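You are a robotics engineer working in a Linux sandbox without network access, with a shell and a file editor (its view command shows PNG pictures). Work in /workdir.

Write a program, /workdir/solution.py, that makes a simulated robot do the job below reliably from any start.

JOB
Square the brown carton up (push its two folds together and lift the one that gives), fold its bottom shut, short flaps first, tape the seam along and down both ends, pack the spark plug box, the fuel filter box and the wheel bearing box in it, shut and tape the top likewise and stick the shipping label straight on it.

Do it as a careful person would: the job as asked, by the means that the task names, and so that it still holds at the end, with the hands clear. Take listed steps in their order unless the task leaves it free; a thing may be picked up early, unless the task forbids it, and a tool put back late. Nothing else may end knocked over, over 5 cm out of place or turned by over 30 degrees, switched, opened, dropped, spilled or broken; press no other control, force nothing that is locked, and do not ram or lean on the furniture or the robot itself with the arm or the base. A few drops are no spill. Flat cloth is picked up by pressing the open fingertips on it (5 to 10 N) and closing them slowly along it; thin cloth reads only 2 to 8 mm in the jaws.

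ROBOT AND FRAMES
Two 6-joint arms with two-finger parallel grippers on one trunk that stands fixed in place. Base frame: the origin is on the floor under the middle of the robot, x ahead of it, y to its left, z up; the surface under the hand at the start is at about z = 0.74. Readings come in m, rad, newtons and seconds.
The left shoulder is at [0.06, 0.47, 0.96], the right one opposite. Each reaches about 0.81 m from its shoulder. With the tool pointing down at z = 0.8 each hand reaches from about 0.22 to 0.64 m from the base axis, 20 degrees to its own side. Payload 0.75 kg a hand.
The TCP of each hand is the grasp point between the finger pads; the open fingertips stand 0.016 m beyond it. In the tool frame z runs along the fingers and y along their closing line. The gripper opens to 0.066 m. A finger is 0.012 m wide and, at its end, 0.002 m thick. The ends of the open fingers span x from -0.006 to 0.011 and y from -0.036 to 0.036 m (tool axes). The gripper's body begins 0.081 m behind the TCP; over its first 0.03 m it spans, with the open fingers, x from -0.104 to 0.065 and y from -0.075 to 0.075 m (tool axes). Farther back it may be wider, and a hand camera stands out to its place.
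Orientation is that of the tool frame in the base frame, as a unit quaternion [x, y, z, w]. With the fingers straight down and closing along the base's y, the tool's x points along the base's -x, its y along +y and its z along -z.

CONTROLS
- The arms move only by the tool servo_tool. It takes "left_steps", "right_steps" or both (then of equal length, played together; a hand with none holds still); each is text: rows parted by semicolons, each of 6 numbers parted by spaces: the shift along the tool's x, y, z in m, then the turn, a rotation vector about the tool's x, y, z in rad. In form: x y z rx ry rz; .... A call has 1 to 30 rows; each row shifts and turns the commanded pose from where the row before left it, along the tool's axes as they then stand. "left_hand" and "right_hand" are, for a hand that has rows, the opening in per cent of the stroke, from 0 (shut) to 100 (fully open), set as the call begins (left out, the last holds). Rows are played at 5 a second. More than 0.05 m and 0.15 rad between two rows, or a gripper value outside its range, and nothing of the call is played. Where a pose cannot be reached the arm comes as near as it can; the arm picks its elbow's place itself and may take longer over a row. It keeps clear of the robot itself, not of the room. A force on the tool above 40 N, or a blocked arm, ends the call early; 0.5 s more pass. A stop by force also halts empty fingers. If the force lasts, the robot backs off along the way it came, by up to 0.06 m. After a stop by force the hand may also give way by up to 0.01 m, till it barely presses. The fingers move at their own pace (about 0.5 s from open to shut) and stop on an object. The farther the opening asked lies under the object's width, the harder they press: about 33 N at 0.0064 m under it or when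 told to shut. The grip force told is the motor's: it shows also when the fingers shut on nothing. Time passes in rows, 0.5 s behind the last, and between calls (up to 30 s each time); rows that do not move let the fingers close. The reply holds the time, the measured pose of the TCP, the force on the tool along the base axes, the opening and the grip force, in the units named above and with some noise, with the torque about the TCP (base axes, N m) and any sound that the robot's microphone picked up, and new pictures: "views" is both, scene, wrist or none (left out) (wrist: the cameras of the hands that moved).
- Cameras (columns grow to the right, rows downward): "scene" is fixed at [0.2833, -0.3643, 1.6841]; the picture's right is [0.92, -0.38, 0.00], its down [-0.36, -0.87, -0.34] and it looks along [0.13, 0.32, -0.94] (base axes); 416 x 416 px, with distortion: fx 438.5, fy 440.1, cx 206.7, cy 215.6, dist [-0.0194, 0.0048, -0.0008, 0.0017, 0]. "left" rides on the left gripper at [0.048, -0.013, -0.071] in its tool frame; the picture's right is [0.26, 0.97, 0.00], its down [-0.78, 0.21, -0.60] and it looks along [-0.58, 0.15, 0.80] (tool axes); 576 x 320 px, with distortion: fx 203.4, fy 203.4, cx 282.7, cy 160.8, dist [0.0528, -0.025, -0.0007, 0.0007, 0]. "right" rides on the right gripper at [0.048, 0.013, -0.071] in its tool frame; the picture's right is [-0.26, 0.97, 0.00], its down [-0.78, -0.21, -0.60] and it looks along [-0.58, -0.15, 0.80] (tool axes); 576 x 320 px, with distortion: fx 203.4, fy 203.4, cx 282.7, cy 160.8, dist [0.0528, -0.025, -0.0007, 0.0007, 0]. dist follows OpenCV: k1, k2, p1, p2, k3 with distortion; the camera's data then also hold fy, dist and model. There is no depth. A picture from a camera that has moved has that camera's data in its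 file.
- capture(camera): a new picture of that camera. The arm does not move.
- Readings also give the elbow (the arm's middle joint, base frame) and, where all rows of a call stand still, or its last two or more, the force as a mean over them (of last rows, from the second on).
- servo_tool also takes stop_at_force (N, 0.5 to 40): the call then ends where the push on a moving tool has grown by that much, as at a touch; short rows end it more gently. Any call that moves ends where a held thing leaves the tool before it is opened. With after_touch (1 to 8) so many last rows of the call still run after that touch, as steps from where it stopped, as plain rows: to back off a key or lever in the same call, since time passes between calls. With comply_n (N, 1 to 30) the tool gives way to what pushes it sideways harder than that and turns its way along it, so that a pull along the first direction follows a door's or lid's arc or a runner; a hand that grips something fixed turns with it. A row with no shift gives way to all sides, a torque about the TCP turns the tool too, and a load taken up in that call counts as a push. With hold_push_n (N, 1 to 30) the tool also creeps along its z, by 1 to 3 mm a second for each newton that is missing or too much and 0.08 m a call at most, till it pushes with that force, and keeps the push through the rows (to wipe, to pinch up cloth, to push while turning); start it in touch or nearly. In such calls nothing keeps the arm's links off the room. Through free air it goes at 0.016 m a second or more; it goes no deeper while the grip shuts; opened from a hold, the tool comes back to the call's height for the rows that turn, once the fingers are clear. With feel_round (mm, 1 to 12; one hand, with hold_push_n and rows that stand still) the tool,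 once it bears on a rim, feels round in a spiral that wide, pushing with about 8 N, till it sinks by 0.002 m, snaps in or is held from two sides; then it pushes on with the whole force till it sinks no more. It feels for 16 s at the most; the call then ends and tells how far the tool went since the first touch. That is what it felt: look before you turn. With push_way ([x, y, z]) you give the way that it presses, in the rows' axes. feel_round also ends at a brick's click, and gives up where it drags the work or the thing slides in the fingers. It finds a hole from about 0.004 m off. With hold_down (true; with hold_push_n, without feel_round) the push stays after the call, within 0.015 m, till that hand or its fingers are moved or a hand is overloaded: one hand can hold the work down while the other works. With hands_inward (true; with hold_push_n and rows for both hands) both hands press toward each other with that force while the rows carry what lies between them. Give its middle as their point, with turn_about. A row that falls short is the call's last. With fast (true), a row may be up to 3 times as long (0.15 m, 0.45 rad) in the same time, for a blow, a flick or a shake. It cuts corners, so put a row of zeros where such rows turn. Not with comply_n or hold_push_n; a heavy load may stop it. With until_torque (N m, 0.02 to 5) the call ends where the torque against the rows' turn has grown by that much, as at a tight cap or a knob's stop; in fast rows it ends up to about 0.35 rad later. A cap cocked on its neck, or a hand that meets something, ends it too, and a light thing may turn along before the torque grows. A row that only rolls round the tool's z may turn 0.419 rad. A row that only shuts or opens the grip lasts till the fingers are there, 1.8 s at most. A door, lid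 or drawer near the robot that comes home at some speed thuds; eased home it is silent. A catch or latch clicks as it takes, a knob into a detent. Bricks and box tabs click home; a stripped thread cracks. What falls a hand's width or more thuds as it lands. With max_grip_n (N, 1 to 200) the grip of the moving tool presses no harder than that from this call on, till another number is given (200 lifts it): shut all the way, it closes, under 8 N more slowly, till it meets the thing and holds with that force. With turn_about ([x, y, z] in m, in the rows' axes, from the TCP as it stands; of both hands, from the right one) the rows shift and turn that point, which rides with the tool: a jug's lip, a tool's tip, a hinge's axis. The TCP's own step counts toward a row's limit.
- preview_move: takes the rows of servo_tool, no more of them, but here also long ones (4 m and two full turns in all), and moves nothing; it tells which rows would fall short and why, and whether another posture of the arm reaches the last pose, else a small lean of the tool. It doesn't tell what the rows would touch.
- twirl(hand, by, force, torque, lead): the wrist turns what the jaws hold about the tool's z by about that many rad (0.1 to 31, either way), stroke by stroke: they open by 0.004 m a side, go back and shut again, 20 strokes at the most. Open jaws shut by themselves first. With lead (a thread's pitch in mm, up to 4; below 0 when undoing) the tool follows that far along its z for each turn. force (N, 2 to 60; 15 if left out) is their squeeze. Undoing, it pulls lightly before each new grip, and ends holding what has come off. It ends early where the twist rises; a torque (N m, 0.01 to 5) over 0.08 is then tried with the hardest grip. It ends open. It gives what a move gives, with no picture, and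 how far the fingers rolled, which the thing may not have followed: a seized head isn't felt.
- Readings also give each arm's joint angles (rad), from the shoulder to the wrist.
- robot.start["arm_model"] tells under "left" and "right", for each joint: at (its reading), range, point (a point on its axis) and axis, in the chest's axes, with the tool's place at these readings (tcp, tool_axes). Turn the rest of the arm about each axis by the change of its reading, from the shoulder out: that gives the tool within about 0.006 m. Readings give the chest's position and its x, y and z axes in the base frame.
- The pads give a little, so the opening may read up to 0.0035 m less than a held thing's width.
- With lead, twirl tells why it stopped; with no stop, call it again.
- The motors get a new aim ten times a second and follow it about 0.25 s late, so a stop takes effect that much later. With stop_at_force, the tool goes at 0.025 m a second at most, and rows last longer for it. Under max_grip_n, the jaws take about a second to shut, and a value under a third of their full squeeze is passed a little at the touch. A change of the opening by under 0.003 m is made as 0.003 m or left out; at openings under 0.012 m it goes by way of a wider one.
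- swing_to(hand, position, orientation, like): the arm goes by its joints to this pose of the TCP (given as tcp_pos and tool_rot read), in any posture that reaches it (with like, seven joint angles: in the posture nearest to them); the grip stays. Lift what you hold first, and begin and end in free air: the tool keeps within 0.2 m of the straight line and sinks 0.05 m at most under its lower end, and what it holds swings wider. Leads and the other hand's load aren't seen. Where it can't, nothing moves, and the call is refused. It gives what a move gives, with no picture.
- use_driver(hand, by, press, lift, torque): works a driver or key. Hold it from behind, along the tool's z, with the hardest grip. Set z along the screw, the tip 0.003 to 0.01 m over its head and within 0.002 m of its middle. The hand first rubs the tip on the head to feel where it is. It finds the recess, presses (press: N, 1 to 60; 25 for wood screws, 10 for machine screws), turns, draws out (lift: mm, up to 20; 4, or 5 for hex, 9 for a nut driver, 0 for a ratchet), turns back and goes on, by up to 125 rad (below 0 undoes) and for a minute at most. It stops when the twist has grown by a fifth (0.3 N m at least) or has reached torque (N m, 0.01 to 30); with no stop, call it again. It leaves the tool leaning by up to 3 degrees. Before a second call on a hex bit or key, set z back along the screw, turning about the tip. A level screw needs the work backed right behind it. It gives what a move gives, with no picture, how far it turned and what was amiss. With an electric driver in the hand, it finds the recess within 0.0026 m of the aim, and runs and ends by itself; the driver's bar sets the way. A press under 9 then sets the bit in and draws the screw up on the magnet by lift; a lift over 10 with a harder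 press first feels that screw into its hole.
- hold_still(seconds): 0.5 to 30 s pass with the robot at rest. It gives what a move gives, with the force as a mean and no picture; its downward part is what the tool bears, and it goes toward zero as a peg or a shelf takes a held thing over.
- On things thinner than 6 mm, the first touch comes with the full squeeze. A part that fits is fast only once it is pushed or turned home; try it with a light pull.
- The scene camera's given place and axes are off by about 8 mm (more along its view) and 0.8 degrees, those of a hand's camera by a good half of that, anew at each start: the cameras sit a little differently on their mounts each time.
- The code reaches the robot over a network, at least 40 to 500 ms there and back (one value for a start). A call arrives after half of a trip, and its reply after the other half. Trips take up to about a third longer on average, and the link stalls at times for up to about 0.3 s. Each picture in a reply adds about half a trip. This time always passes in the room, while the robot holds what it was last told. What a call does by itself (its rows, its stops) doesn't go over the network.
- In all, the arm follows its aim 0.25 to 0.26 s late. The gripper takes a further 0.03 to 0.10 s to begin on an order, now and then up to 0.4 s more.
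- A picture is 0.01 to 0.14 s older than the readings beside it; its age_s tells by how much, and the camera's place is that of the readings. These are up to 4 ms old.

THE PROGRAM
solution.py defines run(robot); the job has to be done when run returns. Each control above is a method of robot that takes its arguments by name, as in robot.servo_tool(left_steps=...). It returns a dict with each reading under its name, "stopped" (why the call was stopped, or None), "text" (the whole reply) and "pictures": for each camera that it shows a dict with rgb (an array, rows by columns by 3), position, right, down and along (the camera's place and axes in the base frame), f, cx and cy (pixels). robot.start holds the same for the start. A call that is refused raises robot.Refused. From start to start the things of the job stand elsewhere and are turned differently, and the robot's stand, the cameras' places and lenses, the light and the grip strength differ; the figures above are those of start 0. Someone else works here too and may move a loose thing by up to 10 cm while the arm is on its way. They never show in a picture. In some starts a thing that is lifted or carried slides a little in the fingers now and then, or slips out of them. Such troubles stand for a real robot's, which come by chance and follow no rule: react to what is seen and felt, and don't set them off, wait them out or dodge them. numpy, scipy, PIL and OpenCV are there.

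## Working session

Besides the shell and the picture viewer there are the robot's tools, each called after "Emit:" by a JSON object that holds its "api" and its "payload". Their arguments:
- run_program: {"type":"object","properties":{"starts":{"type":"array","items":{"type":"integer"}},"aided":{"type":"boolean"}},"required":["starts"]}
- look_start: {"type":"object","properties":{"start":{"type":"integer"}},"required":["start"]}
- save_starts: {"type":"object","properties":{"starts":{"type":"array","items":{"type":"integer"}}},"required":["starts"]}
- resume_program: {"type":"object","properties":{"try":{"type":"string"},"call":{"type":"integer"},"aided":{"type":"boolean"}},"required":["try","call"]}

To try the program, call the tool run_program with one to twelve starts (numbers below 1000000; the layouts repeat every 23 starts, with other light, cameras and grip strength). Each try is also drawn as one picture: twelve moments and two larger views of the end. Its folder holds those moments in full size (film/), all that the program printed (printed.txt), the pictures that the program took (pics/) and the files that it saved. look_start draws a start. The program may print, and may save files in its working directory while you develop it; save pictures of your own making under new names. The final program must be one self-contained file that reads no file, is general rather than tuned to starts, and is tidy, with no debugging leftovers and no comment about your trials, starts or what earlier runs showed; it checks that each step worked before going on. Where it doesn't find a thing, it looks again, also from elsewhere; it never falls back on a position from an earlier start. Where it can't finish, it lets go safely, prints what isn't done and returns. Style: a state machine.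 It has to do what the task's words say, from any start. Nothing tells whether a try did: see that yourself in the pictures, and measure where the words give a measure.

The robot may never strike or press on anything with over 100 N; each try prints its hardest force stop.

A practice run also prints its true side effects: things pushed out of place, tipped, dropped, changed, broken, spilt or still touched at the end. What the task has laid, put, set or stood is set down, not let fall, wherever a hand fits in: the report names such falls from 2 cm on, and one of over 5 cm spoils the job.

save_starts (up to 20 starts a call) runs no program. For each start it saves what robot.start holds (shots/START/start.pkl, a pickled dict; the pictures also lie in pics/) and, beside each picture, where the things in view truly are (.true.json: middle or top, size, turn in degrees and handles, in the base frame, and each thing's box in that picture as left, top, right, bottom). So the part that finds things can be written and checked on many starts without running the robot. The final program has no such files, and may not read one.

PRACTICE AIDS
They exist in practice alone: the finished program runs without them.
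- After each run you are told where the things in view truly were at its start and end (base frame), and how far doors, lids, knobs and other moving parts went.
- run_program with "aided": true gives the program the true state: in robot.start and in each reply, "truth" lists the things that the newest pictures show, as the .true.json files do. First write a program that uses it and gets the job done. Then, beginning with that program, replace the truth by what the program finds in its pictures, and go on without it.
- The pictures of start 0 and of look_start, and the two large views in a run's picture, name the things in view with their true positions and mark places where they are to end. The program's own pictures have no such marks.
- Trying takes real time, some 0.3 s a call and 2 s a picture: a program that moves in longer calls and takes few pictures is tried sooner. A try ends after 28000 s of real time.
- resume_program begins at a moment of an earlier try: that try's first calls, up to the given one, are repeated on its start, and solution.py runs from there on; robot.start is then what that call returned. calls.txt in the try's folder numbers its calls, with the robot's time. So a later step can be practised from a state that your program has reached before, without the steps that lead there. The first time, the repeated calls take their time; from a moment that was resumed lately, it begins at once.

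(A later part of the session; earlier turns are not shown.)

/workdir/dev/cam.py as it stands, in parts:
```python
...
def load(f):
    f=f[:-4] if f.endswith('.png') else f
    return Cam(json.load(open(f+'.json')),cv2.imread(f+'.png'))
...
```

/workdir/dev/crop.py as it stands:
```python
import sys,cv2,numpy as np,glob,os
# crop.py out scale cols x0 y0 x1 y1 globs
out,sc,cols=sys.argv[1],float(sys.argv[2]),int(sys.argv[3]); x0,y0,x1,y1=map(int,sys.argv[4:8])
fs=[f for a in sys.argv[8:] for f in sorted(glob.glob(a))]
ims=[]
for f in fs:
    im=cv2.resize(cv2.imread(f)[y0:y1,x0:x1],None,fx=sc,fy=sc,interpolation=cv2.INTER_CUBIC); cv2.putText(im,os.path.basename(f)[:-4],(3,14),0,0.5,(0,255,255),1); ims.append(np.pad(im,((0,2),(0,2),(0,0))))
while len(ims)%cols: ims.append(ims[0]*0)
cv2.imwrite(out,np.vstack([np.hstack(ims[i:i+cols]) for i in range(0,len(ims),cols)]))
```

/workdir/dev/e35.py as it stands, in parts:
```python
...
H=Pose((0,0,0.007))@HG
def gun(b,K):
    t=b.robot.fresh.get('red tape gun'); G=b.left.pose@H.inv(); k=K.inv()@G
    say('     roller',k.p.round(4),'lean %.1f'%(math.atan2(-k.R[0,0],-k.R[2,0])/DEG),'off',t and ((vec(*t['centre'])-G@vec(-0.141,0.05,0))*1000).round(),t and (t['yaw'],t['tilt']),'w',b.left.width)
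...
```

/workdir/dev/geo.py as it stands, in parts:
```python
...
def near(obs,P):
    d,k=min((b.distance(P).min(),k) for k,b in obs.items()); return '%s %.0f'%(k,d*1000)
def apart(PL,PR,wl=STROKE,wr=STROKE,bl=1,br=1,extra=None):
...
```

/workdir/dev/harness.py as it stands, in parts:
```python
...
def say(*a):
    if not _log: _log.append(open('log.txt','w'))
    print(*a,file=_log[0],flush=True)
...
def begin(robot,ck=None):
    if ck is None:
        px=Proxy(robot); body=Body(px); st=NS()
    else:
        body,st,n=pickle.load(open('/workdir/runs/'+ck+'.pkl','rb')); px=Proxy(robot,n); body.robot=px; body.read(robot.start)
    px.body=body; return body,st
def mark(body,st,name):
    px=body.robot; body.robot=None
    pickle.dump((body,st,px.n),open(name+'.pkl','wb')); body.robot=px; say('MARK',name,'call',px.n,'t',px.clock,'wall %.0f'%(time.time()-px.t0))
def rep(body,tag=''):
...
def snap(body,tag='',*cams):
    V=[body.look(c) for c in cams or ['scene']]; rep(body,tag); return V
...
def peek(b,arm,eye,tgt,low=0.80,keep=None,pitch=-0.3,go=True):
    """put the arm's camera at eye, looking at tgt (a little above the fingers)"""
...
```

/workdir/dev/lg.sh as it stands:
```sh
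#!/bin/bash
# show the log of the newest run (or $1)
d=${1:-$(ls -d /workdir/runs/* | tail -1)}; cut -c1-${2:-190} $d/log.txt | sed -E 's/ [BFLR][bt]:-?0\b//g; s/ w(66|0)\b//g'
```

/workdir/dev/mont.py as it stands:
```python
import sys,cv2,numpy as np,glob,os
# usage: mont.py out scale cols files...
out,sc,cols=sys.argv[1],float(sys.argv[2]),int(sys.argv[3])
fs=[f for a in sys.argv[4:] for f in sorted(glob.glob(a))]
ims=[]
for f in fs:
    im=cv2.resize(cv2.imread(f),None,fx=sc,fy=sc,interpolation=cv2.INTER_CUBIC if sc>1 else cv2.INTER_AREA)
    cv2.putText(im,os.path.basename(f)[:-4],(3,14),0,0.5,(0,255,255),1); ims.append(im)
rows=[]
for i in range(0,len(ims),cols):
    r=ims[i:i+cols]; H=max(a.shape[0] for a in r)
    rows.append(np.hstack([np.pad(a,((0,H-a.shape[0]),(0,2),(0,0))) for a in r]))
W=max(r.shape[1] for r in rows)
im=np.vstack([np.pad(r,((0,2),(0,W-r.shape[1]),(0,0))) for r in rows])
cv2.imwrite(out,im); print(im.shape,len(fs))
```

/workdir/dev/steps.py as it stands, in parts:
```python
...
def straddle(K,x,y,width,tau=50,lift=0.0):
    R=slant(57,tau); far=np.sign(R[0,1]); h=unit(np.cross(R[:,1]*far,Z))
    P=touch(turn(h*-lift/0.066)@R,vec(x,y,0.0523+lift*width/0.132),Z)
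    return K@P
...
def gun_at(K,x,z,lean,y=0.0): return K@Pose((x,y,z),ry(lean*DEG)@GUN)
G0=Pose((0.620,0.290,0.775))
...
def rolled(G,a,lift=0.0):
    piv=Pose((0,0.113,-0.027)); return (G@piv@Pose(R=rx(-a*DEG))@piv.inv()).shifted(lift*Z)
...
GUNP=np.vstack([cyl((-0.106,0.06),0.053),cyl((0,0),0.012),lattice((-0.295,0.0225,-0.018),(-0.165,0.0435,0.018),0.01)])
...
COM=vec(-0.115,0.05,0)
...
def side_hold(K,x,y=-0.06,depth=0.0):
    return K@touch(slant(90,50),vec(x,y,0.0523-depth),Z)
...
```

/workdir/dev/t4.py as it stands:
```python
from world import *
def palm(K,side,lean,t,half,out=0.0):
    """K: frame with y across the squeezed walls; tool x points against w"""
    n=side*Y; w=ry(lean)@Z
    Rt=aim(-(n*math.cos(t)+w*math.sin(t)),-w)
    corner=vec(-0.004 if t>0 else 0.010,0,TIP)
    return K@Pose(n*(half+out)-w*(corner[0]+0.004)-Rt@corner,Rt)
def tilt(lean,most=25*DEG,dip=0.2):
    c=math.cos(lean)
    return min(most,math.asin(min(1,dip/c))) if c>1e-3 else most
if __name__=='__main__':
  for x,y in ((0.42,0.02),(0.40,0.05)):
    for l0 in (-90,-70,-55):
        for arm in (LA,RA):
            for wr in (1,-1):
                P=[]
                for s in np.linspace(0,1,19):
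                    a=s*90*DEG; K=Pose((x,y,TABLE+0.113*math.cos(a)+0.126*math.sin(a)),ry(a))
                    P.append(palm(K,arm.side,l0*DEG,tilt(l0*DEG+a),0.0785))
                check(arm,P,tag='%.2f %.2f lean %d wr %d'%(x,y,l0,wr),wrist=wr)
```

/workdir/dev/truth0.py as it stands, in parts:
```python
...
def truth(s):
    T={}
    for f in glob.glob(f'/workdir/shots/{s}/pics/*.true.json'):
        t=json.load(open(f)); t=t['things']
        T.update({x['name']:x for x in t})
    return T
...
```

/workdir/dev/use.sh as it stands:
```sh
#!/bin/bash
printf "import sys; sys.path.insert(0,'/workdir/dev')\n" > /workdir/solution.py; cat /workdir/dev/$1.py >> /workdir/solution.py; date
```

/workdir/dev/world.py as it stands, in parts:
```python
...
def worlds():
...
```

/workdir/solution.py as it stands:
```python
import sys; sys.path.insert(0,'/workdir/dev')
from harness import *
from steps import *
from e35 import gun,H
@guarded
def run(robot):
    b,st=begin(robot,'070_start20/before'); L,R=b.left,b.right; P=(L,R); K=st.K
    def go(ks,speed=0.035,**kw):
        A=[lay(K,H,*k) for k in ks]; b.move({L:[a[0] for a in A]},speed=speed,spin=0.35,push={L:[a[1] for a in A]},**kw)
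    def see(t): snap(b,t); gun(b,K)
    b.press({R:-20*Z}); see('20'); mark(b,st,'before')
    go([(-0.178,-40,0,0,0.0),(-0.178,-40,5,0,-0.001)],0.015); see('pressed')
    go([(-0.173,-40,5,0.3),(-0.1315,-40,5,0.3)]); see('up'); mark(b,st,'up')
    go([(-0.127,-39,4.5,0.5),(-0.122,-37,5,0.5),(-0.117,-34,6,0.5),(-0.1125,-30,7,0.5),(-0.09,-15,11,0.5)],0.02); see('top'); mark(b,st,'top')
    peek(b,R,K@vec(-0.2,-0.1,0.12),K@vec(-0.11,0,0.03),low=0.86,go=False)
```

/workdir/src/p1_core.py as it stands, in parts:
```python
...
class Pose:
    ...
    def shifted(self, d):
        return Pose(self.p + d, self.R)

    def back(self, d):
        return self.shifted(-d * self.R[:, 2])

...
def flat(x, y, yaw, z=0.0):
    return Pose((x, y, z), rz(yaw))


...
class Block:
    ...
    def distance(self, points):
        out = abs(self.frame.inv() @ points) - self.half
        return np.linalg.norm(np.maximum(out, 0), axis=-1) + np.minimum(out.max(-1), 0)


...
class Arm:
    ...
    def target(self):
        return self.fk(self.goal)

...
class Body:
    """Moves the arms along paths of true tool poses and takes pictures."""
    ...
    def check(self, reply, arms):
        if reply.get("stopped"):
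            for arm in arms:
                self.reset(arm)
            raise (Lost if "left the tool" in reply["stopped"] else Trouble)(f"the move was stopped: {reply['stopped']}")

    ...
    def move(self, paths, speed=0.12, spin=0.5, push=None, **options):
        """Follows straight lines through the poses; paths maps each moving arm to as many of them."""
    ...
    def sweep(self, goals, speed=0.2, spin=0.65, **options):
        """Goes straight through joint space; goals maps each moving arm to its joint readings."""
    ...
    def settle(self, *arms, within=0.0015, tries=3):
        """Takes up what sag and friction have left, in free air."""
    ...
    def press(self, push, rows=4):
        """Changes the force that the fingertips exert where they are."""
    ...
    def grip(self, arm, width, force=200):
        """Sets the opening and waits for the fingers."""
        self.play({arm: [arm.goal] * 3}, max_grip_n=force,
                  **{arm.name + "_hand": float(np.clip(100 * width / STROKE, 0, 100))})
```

View /workdir/v/a.png

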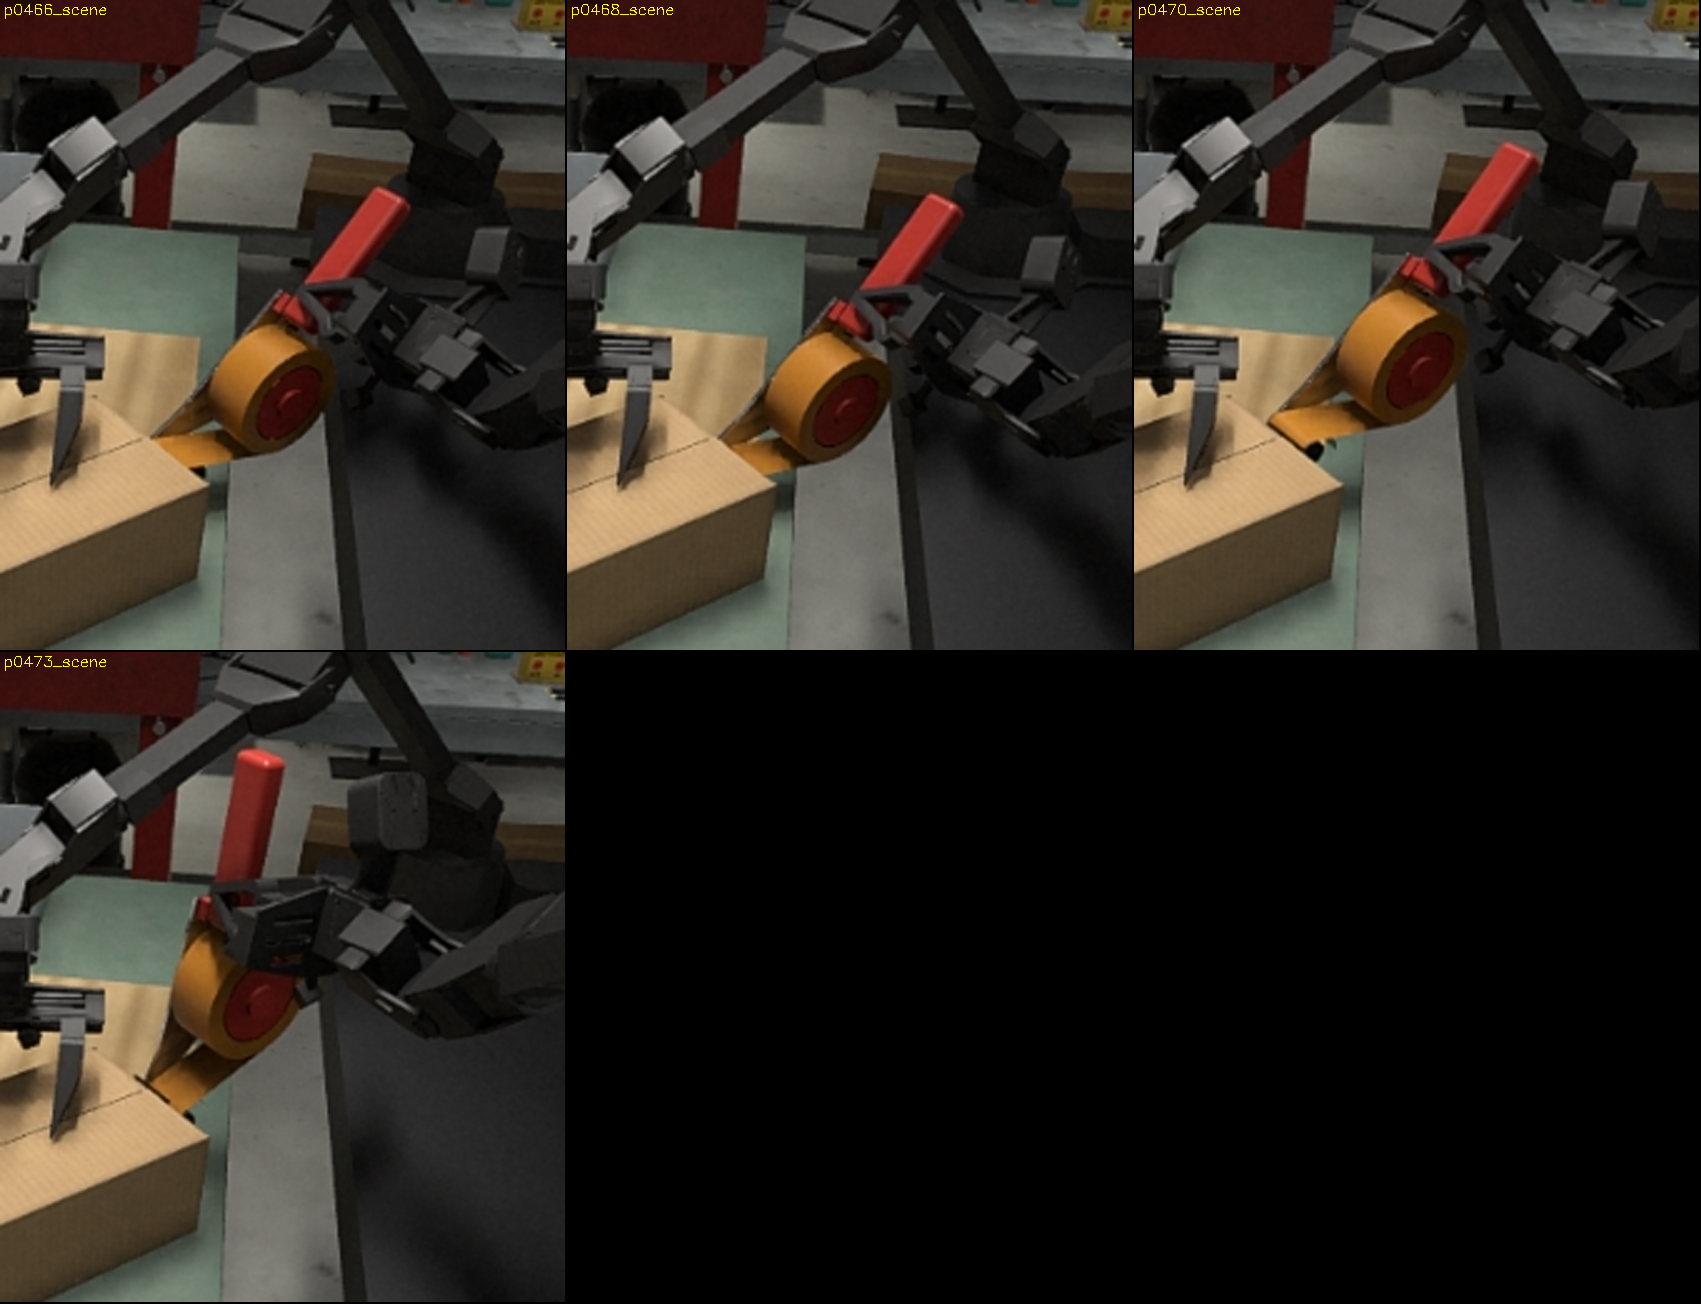

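```bash
cd /workdir
cat > dev/e36.py <<'EOF'
from harness import *
from steps import *
from e35 import gun,H
def roll(K,x,z,lean,fx=0,fz=0):
    G=gun_at(K,x,z,lean); F=K.R@vec(fx,0,fz); P=G@H
    M=(np.cross(G.p-P.p,F)+np.cross(G@COM-P.p,3.8*Z))@P.R[:,2]
    return P@Pose(R=rz(2.5*DEG*M)),F
@guarded
def run(robot):
    b,st=begin(robot,'071_start20/before'); L,R=b.left,b.right; P=(L,R); K=st.K; b.heard=[]
    def go(ks,speed=0.035,**kw):
        A=[roll(K,*k) for k in ks]; b.move({L:[a[0] for a in A]},speed=speed,spin=0.35,push={L:[a[1] for a in A]},**kw)
    def see(t,*c): snap(b,t,*c); gun(b,K)
    def tell(t): rep(b,t); gun(b,K)
    W=0.1255; T=0.0643
    go([(-W,0.002,-40),(-W,0.002,-40,5)],0.015); tell('pressed')
    go([(-W,0.007,-40,5,1),(-W,0.05,-40,5,1)]); tell('up')
    go([(-W,0.062,-38,2,1),(-0.123,0.074,-32,0,1),(-0.106,0.072,-18,0.5,0)],0.025); see('over'); mark(b,st,'over')
    go([(-0.106,T,-15),(-0.106,T,-15,0,-11)],0.015); tell('down')
    go([(-0.1,T,-13,1,-11),(-0.075,T,-8,1,-11)]); see('top'); mark(b,st,'top')
    b.press({R:0*Z}); b.move({R:[R.target.back(0.05).shifted(0.02*Z),side_hold(K,-0.02,-0.06).back(0.04)]}); see('free')
    b.move({R:side_hold(K,-0.02,-0.06)},speed=0.04); b.press({R:-20*Z}); tell('side')
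    go([(0.0,T,-8,1,-10)]); tell('mid')
    go([(0.06,T,0,1,-9),(0.104,T,20,1,-6)]); see('end'); mark(b,st,'end')
    go([(0.125,0.064,25,1,0),(0.1335,0.052,35,0,-1),(0.1335,0.044,55,0,-1),(0.13,0.038,72,0,-0.5)],0.02); tell('corner')
    go([(W,0.038,72),(W,0.038,72,-7.5,0)],0.02); tell('pressed')
    go([(W,0.033,72,-7.5,-1),(W,0.002,72,-7.5,-1)],0.02); see('laid'); mark(b,st,'laid')
    for th in (50,44,38,32,26,20,14):
        go([(W,0.002,th,-3,-0.5)]); tell('lean %d'%th)
        if 'snap' in b.heard: break
    see('cut'); go([(W+0.025,0.005,th+5)]); go([(0.17,0.09,35)],0.1); see('away'); mark(b,st,'away')
EOF
cd dev; cat > t29.py <<'EOF'
from e36 import *
K=flat(0.4258,0.0148,42*DEG,0.7923); W=.1255; T=.0643
for k in [(-W,0.002,-40),(-W,0.062,-38),(-0.106,0.072,-18),(-0.075,T,-8),(0,T,-8),(.104,T,20),(.1335,.044,55),(W,.038,72),(W,0.002,72),(W,0.002,32),(W,.002,14),(0.17,0.09,35)]:
    P=roll(K,*k)[0]; G=P@H.inv()
    check(LA,[P],tag=str(k),wrist=-1,width=0.022); print('      gun:',near(W_:=worlds()[20],G@GUNP) if 0 else [min((round(b.distance(G@GUNP).min(),3),n) for w in __import__('world').W.values() for n,b in w.items() if n in('leaflet','table','feeder'))],'apart',round(apart(P,side_hold(K,-0.02,-0.06),0.022,bl=-1,extra=G@GUNP),3),round(apart(P,straddle(K,0.03,0,0.066),0.022,bl=-1,extra=G@GUNP),3))
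EOF
python3 t29.py; cd ..; dev/use.sh e36
```

```text
(-0.1255, 0.002, -40) left room 22 jump 0 [ 87.  48.  83.  51. -54. -76.] [ 87.  48.  83.  51. -54. -76.] {}
      gun: [(np.float64(0.043), 'table')] apart 0.082 0.091
(-0.1255, 0.062, -38) left room 30 jump 0 [ 86.  40.  85.  55. -50. -81.] [ 86.  40.  85.  55. -50. -81.] {}
      gun: [(np.float64(0.103), 'table')] apart 0.065 0.044
(-0.106, 0.072, -18) left room 37 jump 0 [ 79.  28.  95.  48. -44. -57.] [ 79.  28.  95.  48. -44. -57.] {}
      gun: [(np.float64(0.112), 'table')] apart 0.049 0.023
(-0.075, 0.0643, -8) left room 35 jump 0 [ 72.  23. 103.  37. -42. -37.] [ 72.  23. 103.  37. -42. -37.] {}
      gun: [(np.float64(0.105), 'table')] apart 0.03 0.012
(0, 0.0643, -8) left room 33 jump 0 [ 62.  19. 109.  22. -40. -25.] [ 62.  19. 109.  22. -40. -25.] {}
      gun: [(np.float64(0.105), 'table')] apart 0.029 0.002
(0.104, 0.0643, 20) left room 32 jump 0 [ 33.  19. 108. -25. -39.  40.] [ 33.  19. 108. -25. -39.  40.] {}
      gun: [(np.float64(0.105), 'table')] apart 0.053 0.001
(0.1335, 0.044, 55) left room 35 jump 0 [ 16.  35.  96. -43. -50.  87.] [ 16.  35.  96. -43. -50.  87.] {}
      gun: [(np.float64(0.035), 'leaflet')] apart 0.11 0.061
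(0.1255, 0.038, 72) left room 26 jump 0 [ 13.  44.  91. -44. -55. 102.] [ 13.  44.  91. -44. -55. 102.] {}
      gun: [(np.float64(0.035), 'leaflet')] apart 0.104 0.056
(0.1255, 0.002, 72) left room 21 jump 0 [ 13.  49.  90. -43. -57.  99.] [ 13.  49.  90. -43. -57.  99.] {'roll': (-0.0, 10), 'roller': (0.001, 20), 'handle': (0.011, 7)}
      gun: [(np.float64(0.035), 'leaflet')] apart 0.114 0.071
(0.1255, 0.002, 32) left room 39 jump 0 [ 24.  31. 105. -31. -50.  54.] [ 24.  31. 105. -31. -50.  54.] {}
      gun: [(np.float64(0.043), 'table')] apart 0.073 0.027
(0.1255, 0.002, 14) left room 41 jump 0 [ 32.  26. 110. -21. -48.  29.] [ 32.  26. 110. -21. -48.  29.] {}
      gun: [(np.float64(0.042), 'table')] apart 0.049 0.003
(0.17, 0.09, 35) left room 35 jump 0 [ 18.  25.  95. -49. -41.  76.] [ 18.  25.  95. -49. -41.  76.] {}
      gun: [(np.float64(0.082), 'leaflet')] apart 0.122 0.085
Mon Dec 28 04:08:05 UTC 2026
```

```bash
cd /workdir; sed -i 's/(-0.1,T,-13,1,-11),(-0.075,T,-8,1,-11)/(-0.1,T,-15,1,-11),(-0.088,T,-15,1,-11)/' dev/e36.py; dev/use.sh e36
```

```text
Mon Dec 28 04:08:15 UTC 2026
```

Emit:
{"api": "resume_program", "payload": {"try": "071_start20", "call": 466, "aided": true}}

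```text
start 20: the program ran to its end; ended at 834 s after 31 calls; force stops 0; side effects: pk gun is still touched; pk carton back top is still touched; picture: runs/072_start20/film.png
truly, at the start (base frame, m): brown carton middle [0.465, 0.105, 0.742], turned -90.0 degrees; spark plug box middle [0.355, -0.325, 0.759], turned -90.0 degrees; brown carton inside top [0.42, 0.105, 0.818], turned -90.0 degrees; fuel filter box middle [0.43, -0.35, 0.763], turned -90.0 degrees; wheel bearing box middle [0.435, -0.24, 0.758], turned -90.0 degrees; shipping label middle [0.56, -0.315, 0.821], turned -90.0 degrees; spares board middle [0.48, -0.295, 0.743], turned -90.0 degrees; label feeder middle [0.586, -0.315, 0.783], turned -90.0 degrees; brown carton left bottom flap middle [0.38, 0.14, 0.748], turned to 0.0 degrees (shut 90.0, open 0.0); brown carton front bottom flap middle [0.376, 0.105, 0.742], turned to 0.0 degrees (shut 90.0, open 0.0); brown carton left wall middle [0.465, 0.14, 0.748], turned to 2.0 degrees (shut 90.0, open 0.0); brown carton back bottom flap middle [0.376, -0.045, 0.751], turned to 0.0 degrees (shut 90.0, open 0.0); brown carton back wall middle [0.465, -0.045, 0.751], turned to 178.0 degrees (shut 90.0, open 0.0); brown carton right bottom flap middle [0.38, -0.08, 0.744], turned to -0.0 degrees (shut 90.0, open 0.0); brown carton left top flap middle [0.55, 0.14, 0.748], turned to 0.0 degrees (shut 90.0, open 0.0); brown carton front top flap middle [0.554, 0.105, 0.742], turned to 0.0 degrees (shut 90.0, open 0.0)
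truly, at the end (base frame, m): brown carton middle [0.373, 0.07, 0.792], turned 42.0 degrees; shipping label middle [0.56, -0.315, 0.821], turned -90.0 degrees; brown carton back top flap middle [0.453, -0.013, 0.843], turned to 90.3 degrees (shut 90.0, open 0.0); brown carton back wall middle [0.479, -0.041, 0.792], turned to 92.2 degrees (shut 90.0, open 0.0); red tape gun middle [0.58, 0.157, 1.02], turned -139.0 degrees; brown carton front top flap middle [0.398, 0.041, 0.843], turned to 90.3 degrees (shut 90.0, open 0.0); brown carton left wall middle [0.342, -0.06, 0.792], turned to 87.8 degrees (shut 90.0, open 0.0); brown carton right wall middle [0.509, 0.088, 0.792], turned to 87.8 degrees (shut 90.0, open 0.0); spares board middle [0.48, -0.295, 0.743], turned -90.0 degrees; label feeder middle [0.586, -0.315, 0.783], turned -90.0 degrees; carton leaflet middle [0.785, -0.03, 0.873], turned -90.0 degrees; tape gun board middle [0.48, 0.34, 0.743], turned -90.0 degrees
truly, parts that move: brown carton left bottom flap turns from 90 (shut) to 0 (open) degrees: 0 at the start, 0 to 0 on the way, 0 at the end; brown carton front bottom flap turns from 90 (shut) to 0 (open) degrees: 0 at the start, 0 to 0 on the way, 0 at the end; brown carton left wall turns from 90 (shut) to 0 (open) degrees: 2 at the start, 2 to 87.8 on the way, 87.8 at the end; brown carton back bottom flap turns from 90 (shut) to 0 (open) degrees: 0 at the start, 0 to 0 on the way, 0 at the end; brown carton back wall turns from 90 (shut) to 0 (open) degrees: 178 at the start, 92.2 to 178 on the way, 92.2 at the end; brown carton right bottom flap turns from 90 (shut) to 0 (open) degrees: -0 at the start, -0 to -0 on the way, -0 at the end; brown carton left top flap turns from 90 (shut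) to 0 (open) degrees: 0 at the start, 0 to 90 on the way, 90 at the end; brown carton front top flap turns from 90 (shut) to 0 (open) degrees: 0 at the start, 0 to 90.3 on the way, 90.3 at the end
```

```bash
cd /workdir; dev/lg.sh "" 220 | sed 's/Bw:92//; s/[LR][wt]:[0-9]*//g'; d=$(ls -d runs/* | tail -1); python3 dev/crop.py v/a.png 2 4 100 80 350 320 "$d/p*_scene.png"
```

```text
  #467 heard: rip
467 pressed l e[0, 0, -3] F[-3, -14, -11] w22 r e[-3, -1, -3] F[-3, -2, 22] |  Bt:90  Ft:90    C[0.372, 0.07, 0.792] y42 t90
     roller [-0.1214 -0.      0.0046] lean -42.1 off [-3. -0.  1.] (38.0, 92) w 0.0221
  #468 heard: snap, rip, rip
468 up l e[3, 1, -6] F[-2, -14, -12] w22 r e[-3, 0, -2] F[-2, -1, 22] |  Bt:90  Ft:90    C[0.372, 0.07, 0.792] y42 t90
     roller [-0.1162 -0.      0.0525] lean -43.1 off [-5. -1. -1.] (39.0, 92) w 0.0224
470 over l e[2, -1, -5] F[2, -14, -10] w22 r e[-3, 0, -2] F[1, 0, 22] |  Bt:90  Ft:90   C[0.373, 0.07, 0.792] y42 t90
     roller [-0.1028 -0.      0.0679] lean -18.9 off [-1.  1.  1.] (36.0, 92) w 0.0218
MARK over call 470 t 779.0 wall 18
  #471 heard: rip
471 down l e[0, -1, 1] F[2, -12, 2] w22 r e[-3, 0, -2] F[0, 0, 22] |  Bt:90  Ft:90   C[0.373, 0.07, 0.792] y42 t90
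     roller [-0.1121 -0.0007  0.0626] lean -13.2 off [-1.  2. -1.] (32.0, 92) w 0.0219
  #472 heard: rip
473 top l e[1, 0, -1] F[1, -11, 1] w22 r e[-3, 0, -2] F[0, 0, 22] |  Bt:90  Ft:90   C[0.373, 0.07, 0.792] y42 t90
     roller [-0.0918  0.0005  0.0611] lean -13.6 off [0. 3. 0.] (35.0, 92) w 0.0219
MARK top call 473 t 782.4 wall 25
476 free l e[1, 1, -2] F[1, -9, 1] w22 r e[0, -1, -1] F[-17, -9, 0] |  Bt:90  Ft:90   C[0.373, 0.07, 0.792] y42 t90
     roller [-0.0905  0.0014  0.0605] lean -13.6 off [-0.  3.  1.] (36.0, 92) w 0.0219
478 side l e[2, 2, -1] F[1, -8, 2] w22 r e[-1, 0, -2] F[-5, -3, 21] |  Bt:90  Ft:90   C[0.373, 0.07, 0.792] y42 t90
     roller [-0.0902  0.0014  0.0611] lean -13.5 off [0. 3. 0.] (36.0, 91) w 0.0219
  #479 heard: rip, rip, rip
479 mid l e[0, 1, -3] F[3, -9, 0] w22 r e[-2, 0, -2] F[-4, -3, 21] |  Bt:90  Ft:90   C[0.373, 0.07, 0.792] y42 t90
     roller [0.0003 0.0023 0.0614] lean -7.9 off [-1.  3.  0.] (36.0, 91) w 0.0219
  #480 heard: rip, rip, rip
481 end l e[0, -1, 0] F[-10, 4, 3] w22 r e[-2, 1, -2] F[-3, -2, 21] |  Bt:90  Ft:90   C[0.373, 0.07, 0.792] y42 t90
     roller [ 0.1075 -0.0004  0.0636] lean 18.8 off [-3.  2.  1.] (-140.0, 90) w 0.0218
MARK end call 481 t 801.1 wall 56
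483 corner l e[-1, 0, -1] F[-11, 2, 2] w22 r e[-3, 1, -2] F[-1, 0, 21] |  Bt:90  Ft:90   C[0.373, 0.07, 0.792] y42 t90
     roller [0.1294 0.0019 0.0367] lean 72.0 off [-5. -0.  2.] (-140.0, 90) w 0.0218
  #484 heard: rip
484 pressed l e[-2, -3, -5] F[15, 3, -10] w23 r e[-3, 1, -2] F[-2, -1, 22] |  Bt:90  Ft:90   C[0.373, 0.07, 0.792] y42 t90
     roller [0.118  0.0012 0.04  ] lean 74.4 off [-4. -0. -3.] (-140.0, 90) w 0.0231
  #485 heard: rip, snap, rip
486 laid l e[-3, -6, -1] F[-7, 7, 3] w23 r e[-3, 1, -2] F[-2, -1, 22] |  Bt:90  Ft:90   C[0.373, 0.07, 0.792] y42 t90
     roller [0.1167 0.0018 0.006 ] lean 73.8 off [-4. -0. -4.] (-140.0, 90) w 0.0231
MARK laid call 486 t 818.1 wall 88
487 lean 50 l e[-4, -6, -8] F[11, -2, -12] w23 r e[-3, 1, -2] F[-1, 0, 23] |  Bt:90  Ft:90   C[0.373, 0.07, 0.792] y42 t90
     roller [0.1106 0.0027 0.0007] lean 52.9 off [-2.  1. -4.] (-141.0, 89) w 0.0231
488 lean 44 l e[-4, -6, -8] F[12, -3, -12] w23 r e[-3, 1, -2] F[-1, 0, 22] |  Bt:90  Ft:90   C[0.373, 0.07, 0.792] y42 t90
     roller [0.1094 0.0019 0.0004] lean 47.2 off [-1.  2. -3.] (-141.0, 89) w 0.0231
489 lean 38 l e[-3, -3, -6] F[12, -2, -11] w23 r e[-3, 1, -2] F[0, 0, 22] |  Bt:90  Ft:90   C[0.373, 0.07, 0.792] y42 t90
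     roller [0.1119 0.0021 0.0015] lean 41.2 off [-1.  3. -3.] (-141.0, 89) w 0.0231
490 lean 32 l e[0, -1, -4] F[12, -2, -10] w23 r e[-3, 1, -2] F[0, 0, 22] |  Bt:90  Ft:90   C[0.373, 0.07, 0.792] y42 t90
     roller [0.1157 0.0001 0.0023] lean 35.0 off [-1.  3. -3.] (-140.0, 90) w 0.0231
491 lean 26 l e[2, 0, 0] F[13, -2, -7] w23 r e[-3, 1, -2] F[-1, 0, 22] |  Bt:90  Ft:90   C[0.373, 0.07, 0.792] y42 t90
     roller [ 0.1188 -0.0012  0.0046] lean 28.6 off [ 1.  5. -3.] (-139.0, 90) w 0.0231
492 lean 20 l e[3, 3, 4] F[13, -1, -6] w23 r e[-3, 2, -2] F[0, 0, 22] |  Bt:90  Ft:90   C[0.373, 0.07, 0.792] y42 t90
     roller [ 0.1217 -0.0017  0.0075] lean 22.4 off [ 0.  4. -2.] (-138.0, 90) w 0.0231
493 lean 14 l e[5, 5, 7] F[13, -1, -4] w23 r e[-3, 2, -2] F[0, -1, 23] |  Bt:90  Ft:90   C[0.373, 0.07, 0.792] y42 t90
     roller [ 0.1252 -0.0023  0.0095] lean 16.2 off [ 0.  5. -1.] (-135.0, 90) w 0.0231
494 cut l e[5, 5, 7] F[13, -1, -4] w23 r e[-3, 2, -2] F[0, -1, 23] |  Bt:90  Ft:90   C[0.373, 0.07, 0.792] y42 t90
     roller [ 0.1252 -0.0023  0.0095] lean 16.2 off [ 0.  5. -1.] (-135.0, 90) w 0.0231
  #496 heard: snap
497 away l e[1, 1, -6] F[0, 0, -11] w22 r e[-3, 2, -1] F[-1, 0, 21] |  Bt:90  Ft:90  C[0.373, 0.07, 0.792] y42 t90
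     roller [0.1694 0.0013 0.0853] lean 35.6 off [-2.  1. -1.] (-139.0, 90) w 0.0219
MARK away call 497 t 833.4 wall 116
```

View /workdir/v/a.png

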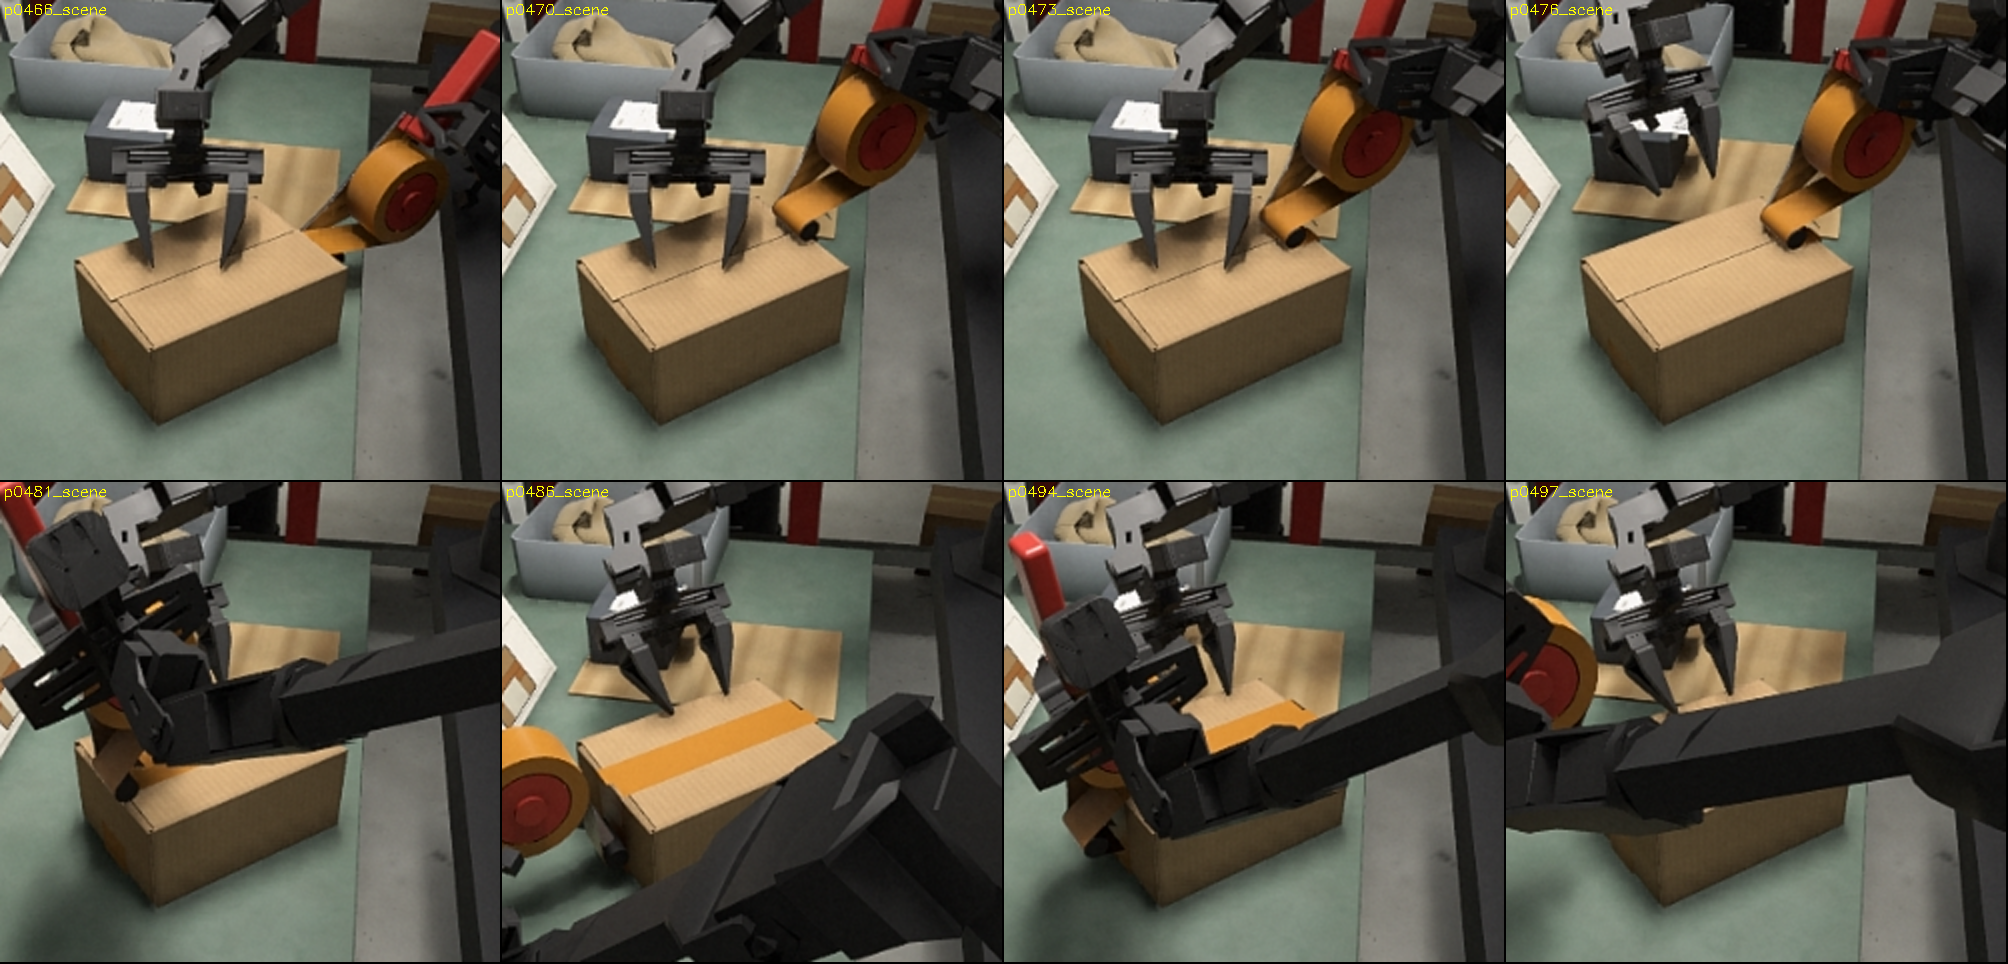

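```bash
cd /workdir; cat > dev/e37.py <<'EOF'
from harness import *
from steps import *
from e35 import gun,H
@guarded
def run(robot):
    b,st=begin(robot,'072_start20/away'); L,R=b.left,b.right; P=(L,R); K=st.K; b.heard=[]
    b.move({L:[gun_at(flat(0.5,0.36,10*DEG),0,0.92,-30)@H,rolled(G0,85,0.1)@H]})
    b.press({R:0*Z}); b.move({R:R.target.back(0.08)})
    b.move({L:rolled(G0,85,0.015)@H}); b.settle(L)
    b.move({L:rolled(G0,85,0.0)@H},speed=0.03); L.load=(0.15,L.load[1])
    b.move({L:[rolled(G0,a,0.0)@H for a in range(75,4,-10)]},speed=0.06,spin=0.4); L.load=(0,L.load[1]); L.probe=TIP*Z
    b.grip(L,0.046); b.move({L:L.target.back(0.12)},speed=0.08); b.grip(L,STROKE)
    b.sweep({L:REST,R:REST}); snap(b,'rest'); mark(b,st,'rest')
    peek(b,L,K@vec(0.22,0.06,0.06),K@vec(0.11,0,0.0),low=0.80); rep(b)
    b.sweep({L:REST})
    peek(b,R,K@vec(-0.2,-0.05,0.09),K@vec(-0.11,0,0.0),low=0.85); rep(b); b.sweep({R:REST})
    peek(b,R,vec(0.40,-0.315,0.88),vec(0.52,-0.315,0.81),low=0.79); rep(b)
    peek(b,R,vec(0.50,-0.42,0.86),vec(0.51,-0.315,0.81),low=0.80); rep(b)
    peek(b,R,vec(0.52,-0.315,0.98),vec(0.54,-0.315,0.82),low=0.84); rep(b)
    b.sweep({R:REST})
    say([t for n,t in b.robot.truth.items() if 'label' in n])
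EOF
dev/use.sh e37
```

```text
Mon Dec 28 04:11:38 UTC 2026
```

Emit:
{"api": "resume_program", "payload": {"try": "072_start20", "call": 497, "aided": true}}

```text
start 20: the program ran to its end; ended at 841 s after 2 calls; force stops 0; side effects: pk gun is still touched; picture: runs/073_start20/film.png
truly, at the start (base frame, m): brown carton middle [0.465, 0.105, 0.742], turned -90.0 degrees; spark plug box middle [0.355, -0.325, 0.759], turned -90.0 degrees; brown carton inside top [0.42, 0.105, 0.818], turned -90.0 degrees; fuel filter box middle [0.43, -0.35, 0.763], turned -90.0 degrees; wheel bearing box middle [0.435, -0.24, 0.758], turned -90.0 degrees; shipping label middle [0.56, -0.315, 0.821], turned -90.0 degrees; spares board middle [0.48, -0.295, 0.743], turned -90.0 degrees; label feeder middle [0.586, -0.315, 0.783], turned -90.0 degrees; brown carton left bottom flap middle [0.38, 0.14, 0.748], turned to 0.0 degrees (shut 90.0, open 0.0); brown carton front bottom flap middle [0.376, 0.105, 0.742], turned to 0.0 degrees (shut 90.0, open 0.0); brown carton left wall middle [0.465, 0.14, 0.748], turned to 2.0 degrees (shut 90.0, open 0.0); brown carton back bottom flap middle [0.376, -0.045, 0.751], turned to 0.0 degrees (shut 90.0, open 0.0); brown carton back wall middle [0.465, -0.045, 0.751], turned to 178.0 degrees (shut 90.0, open 0.0); brown carton right bottom flap middle [0.38, -0.08, 0.744], turned to -0.0 degrees (shut 90.0, open 0.0); brown carton left top flap middle [0.55, 0.14, 0.748], turned to 0.0 degrees (shut 90.0, open 0.0); brown carton front top flap middle [0.554, 0.105, 0.742], turned to 0.0 degrees (shut 90.0, open 0.0)
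truly, at the end (base frame, m): brown carton middle [0.372, 0.07, 0.792], turned 42.0 degrees; shipping label middle [0.56, -0.315, 0.821], turned -90.0 degrees; brown carton back top flap middle [0.453, -0.013, 0.843], turned to 90.3 degrees (shut 90.0, open 0.0); brown carton back wall middle [0.479, -0.041, 0.792], turned to 92.2 degrees (shut 90.0, open 0.0); red tape gun middle [0.483, 0.426, 0.913], turned -1.0 degrees; brown carton front top flap middle [0.398, 0.041, 0.843], turned to 90.2 degrees (shut 90.0, open 0.0); brown carton right top flap middle [0.482, 0.062, 0.839], turned to 90.0 degrees (shut 90.0, open 0.0); brown carton left wall middle [0.342, -0.06, 0.792], turned to 87.8 degrees (shut 90.0, open 0.0); brown carton right wall middle [0.509, 0.089, 0.792], turned to 87.8 degrees (shut 90.0, open 0.0); tape gun board middle [0.48, 0.34, 0.743], turned -90.0 degrees; spares board middle [0.48, -0.295, 0.743], turned -90.0 degrees; label feeder middle [0.586, -0.315, 0.783], turned -90.0 degrees; carton leaflet middle [0.785, -0.03, 0.873], turned -90.0 degrees
truly, parts that move: brown carton left bottom flap turns from 90 (shut) to 0 (open) degrees: 0 at the start, 0 to 0 on the way, 0 at the end; brown carton front bottom flap turns from 90 (shut) to 0 (open) degrees: 0 at the start, 0 to 0 on the way, 0 at the end; brown carton left wall turns from 90 (shut) to 0 (open) degrees: 2 at the start, 2 to 87.8 on the way, 87.8 at the end; brown carton back bottom flap turns from 90 (shut) to 0 (open) degrees: 0 at the start, 0 to 0 on the way, 0 at the end; brown carton back wall turns from 90 (shut) to 0 (open) degrees: 178 at the start, 92.2 to 178 on the way, 92.2 at the end; brown carton right bottom flap turns from 90 (shut) to 0 (open) degrees: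 -0 at the start, -0 to -0 on the way, -0 at the end; brown carton left top flap turns from 90 (shut) to 0 (open) degrees: 0 at the start, 0 to 90.1 on the way, 90 at the end; brown carton front top flap turns from 90 (shut) to 0 (open) degrees: 0 at the start, 0 to 90.3 on the way, 90.2 at the end
```

```bash
cd /workdir; dev/lg.sh "" 1220 | sed 's/Bw:92//; s/[LR][wt]:[0-9]*//g'; d=$(ls -d runs/* | tail -1); python3 dev/mont.py v/a.png 1.6 2 "$d/p05*t.png"
```

```text
Traceback (most recent call last):
  File "/workdir/dev/harness.py", line 48, in run
    try: f(robot)
         ~^^^^^^^
  File "solution.py", line 9, in run
    b.press({R:0*Z}); b.move({R:R.target.back(0.08)})
                      ~~~~~~^^^^^^^^^^^^^^^^^^^^^^^^^
  File "/workdir/src/p1_core.py", line 414, in move
    raise Trouble(f"the {arm.name} arm cannot follow a path near {pose.p.round(3)}")
load.Trouble: the right arm cannot follow a path near [ 0.499 -0.096  0.914]

Traceback (most recent call last):
  File "/workdir/dev/mont.py", line 13, in <module>
    W=max(r.shape[1] for r in rows)
ValueError: max() iterable argument is empty
```

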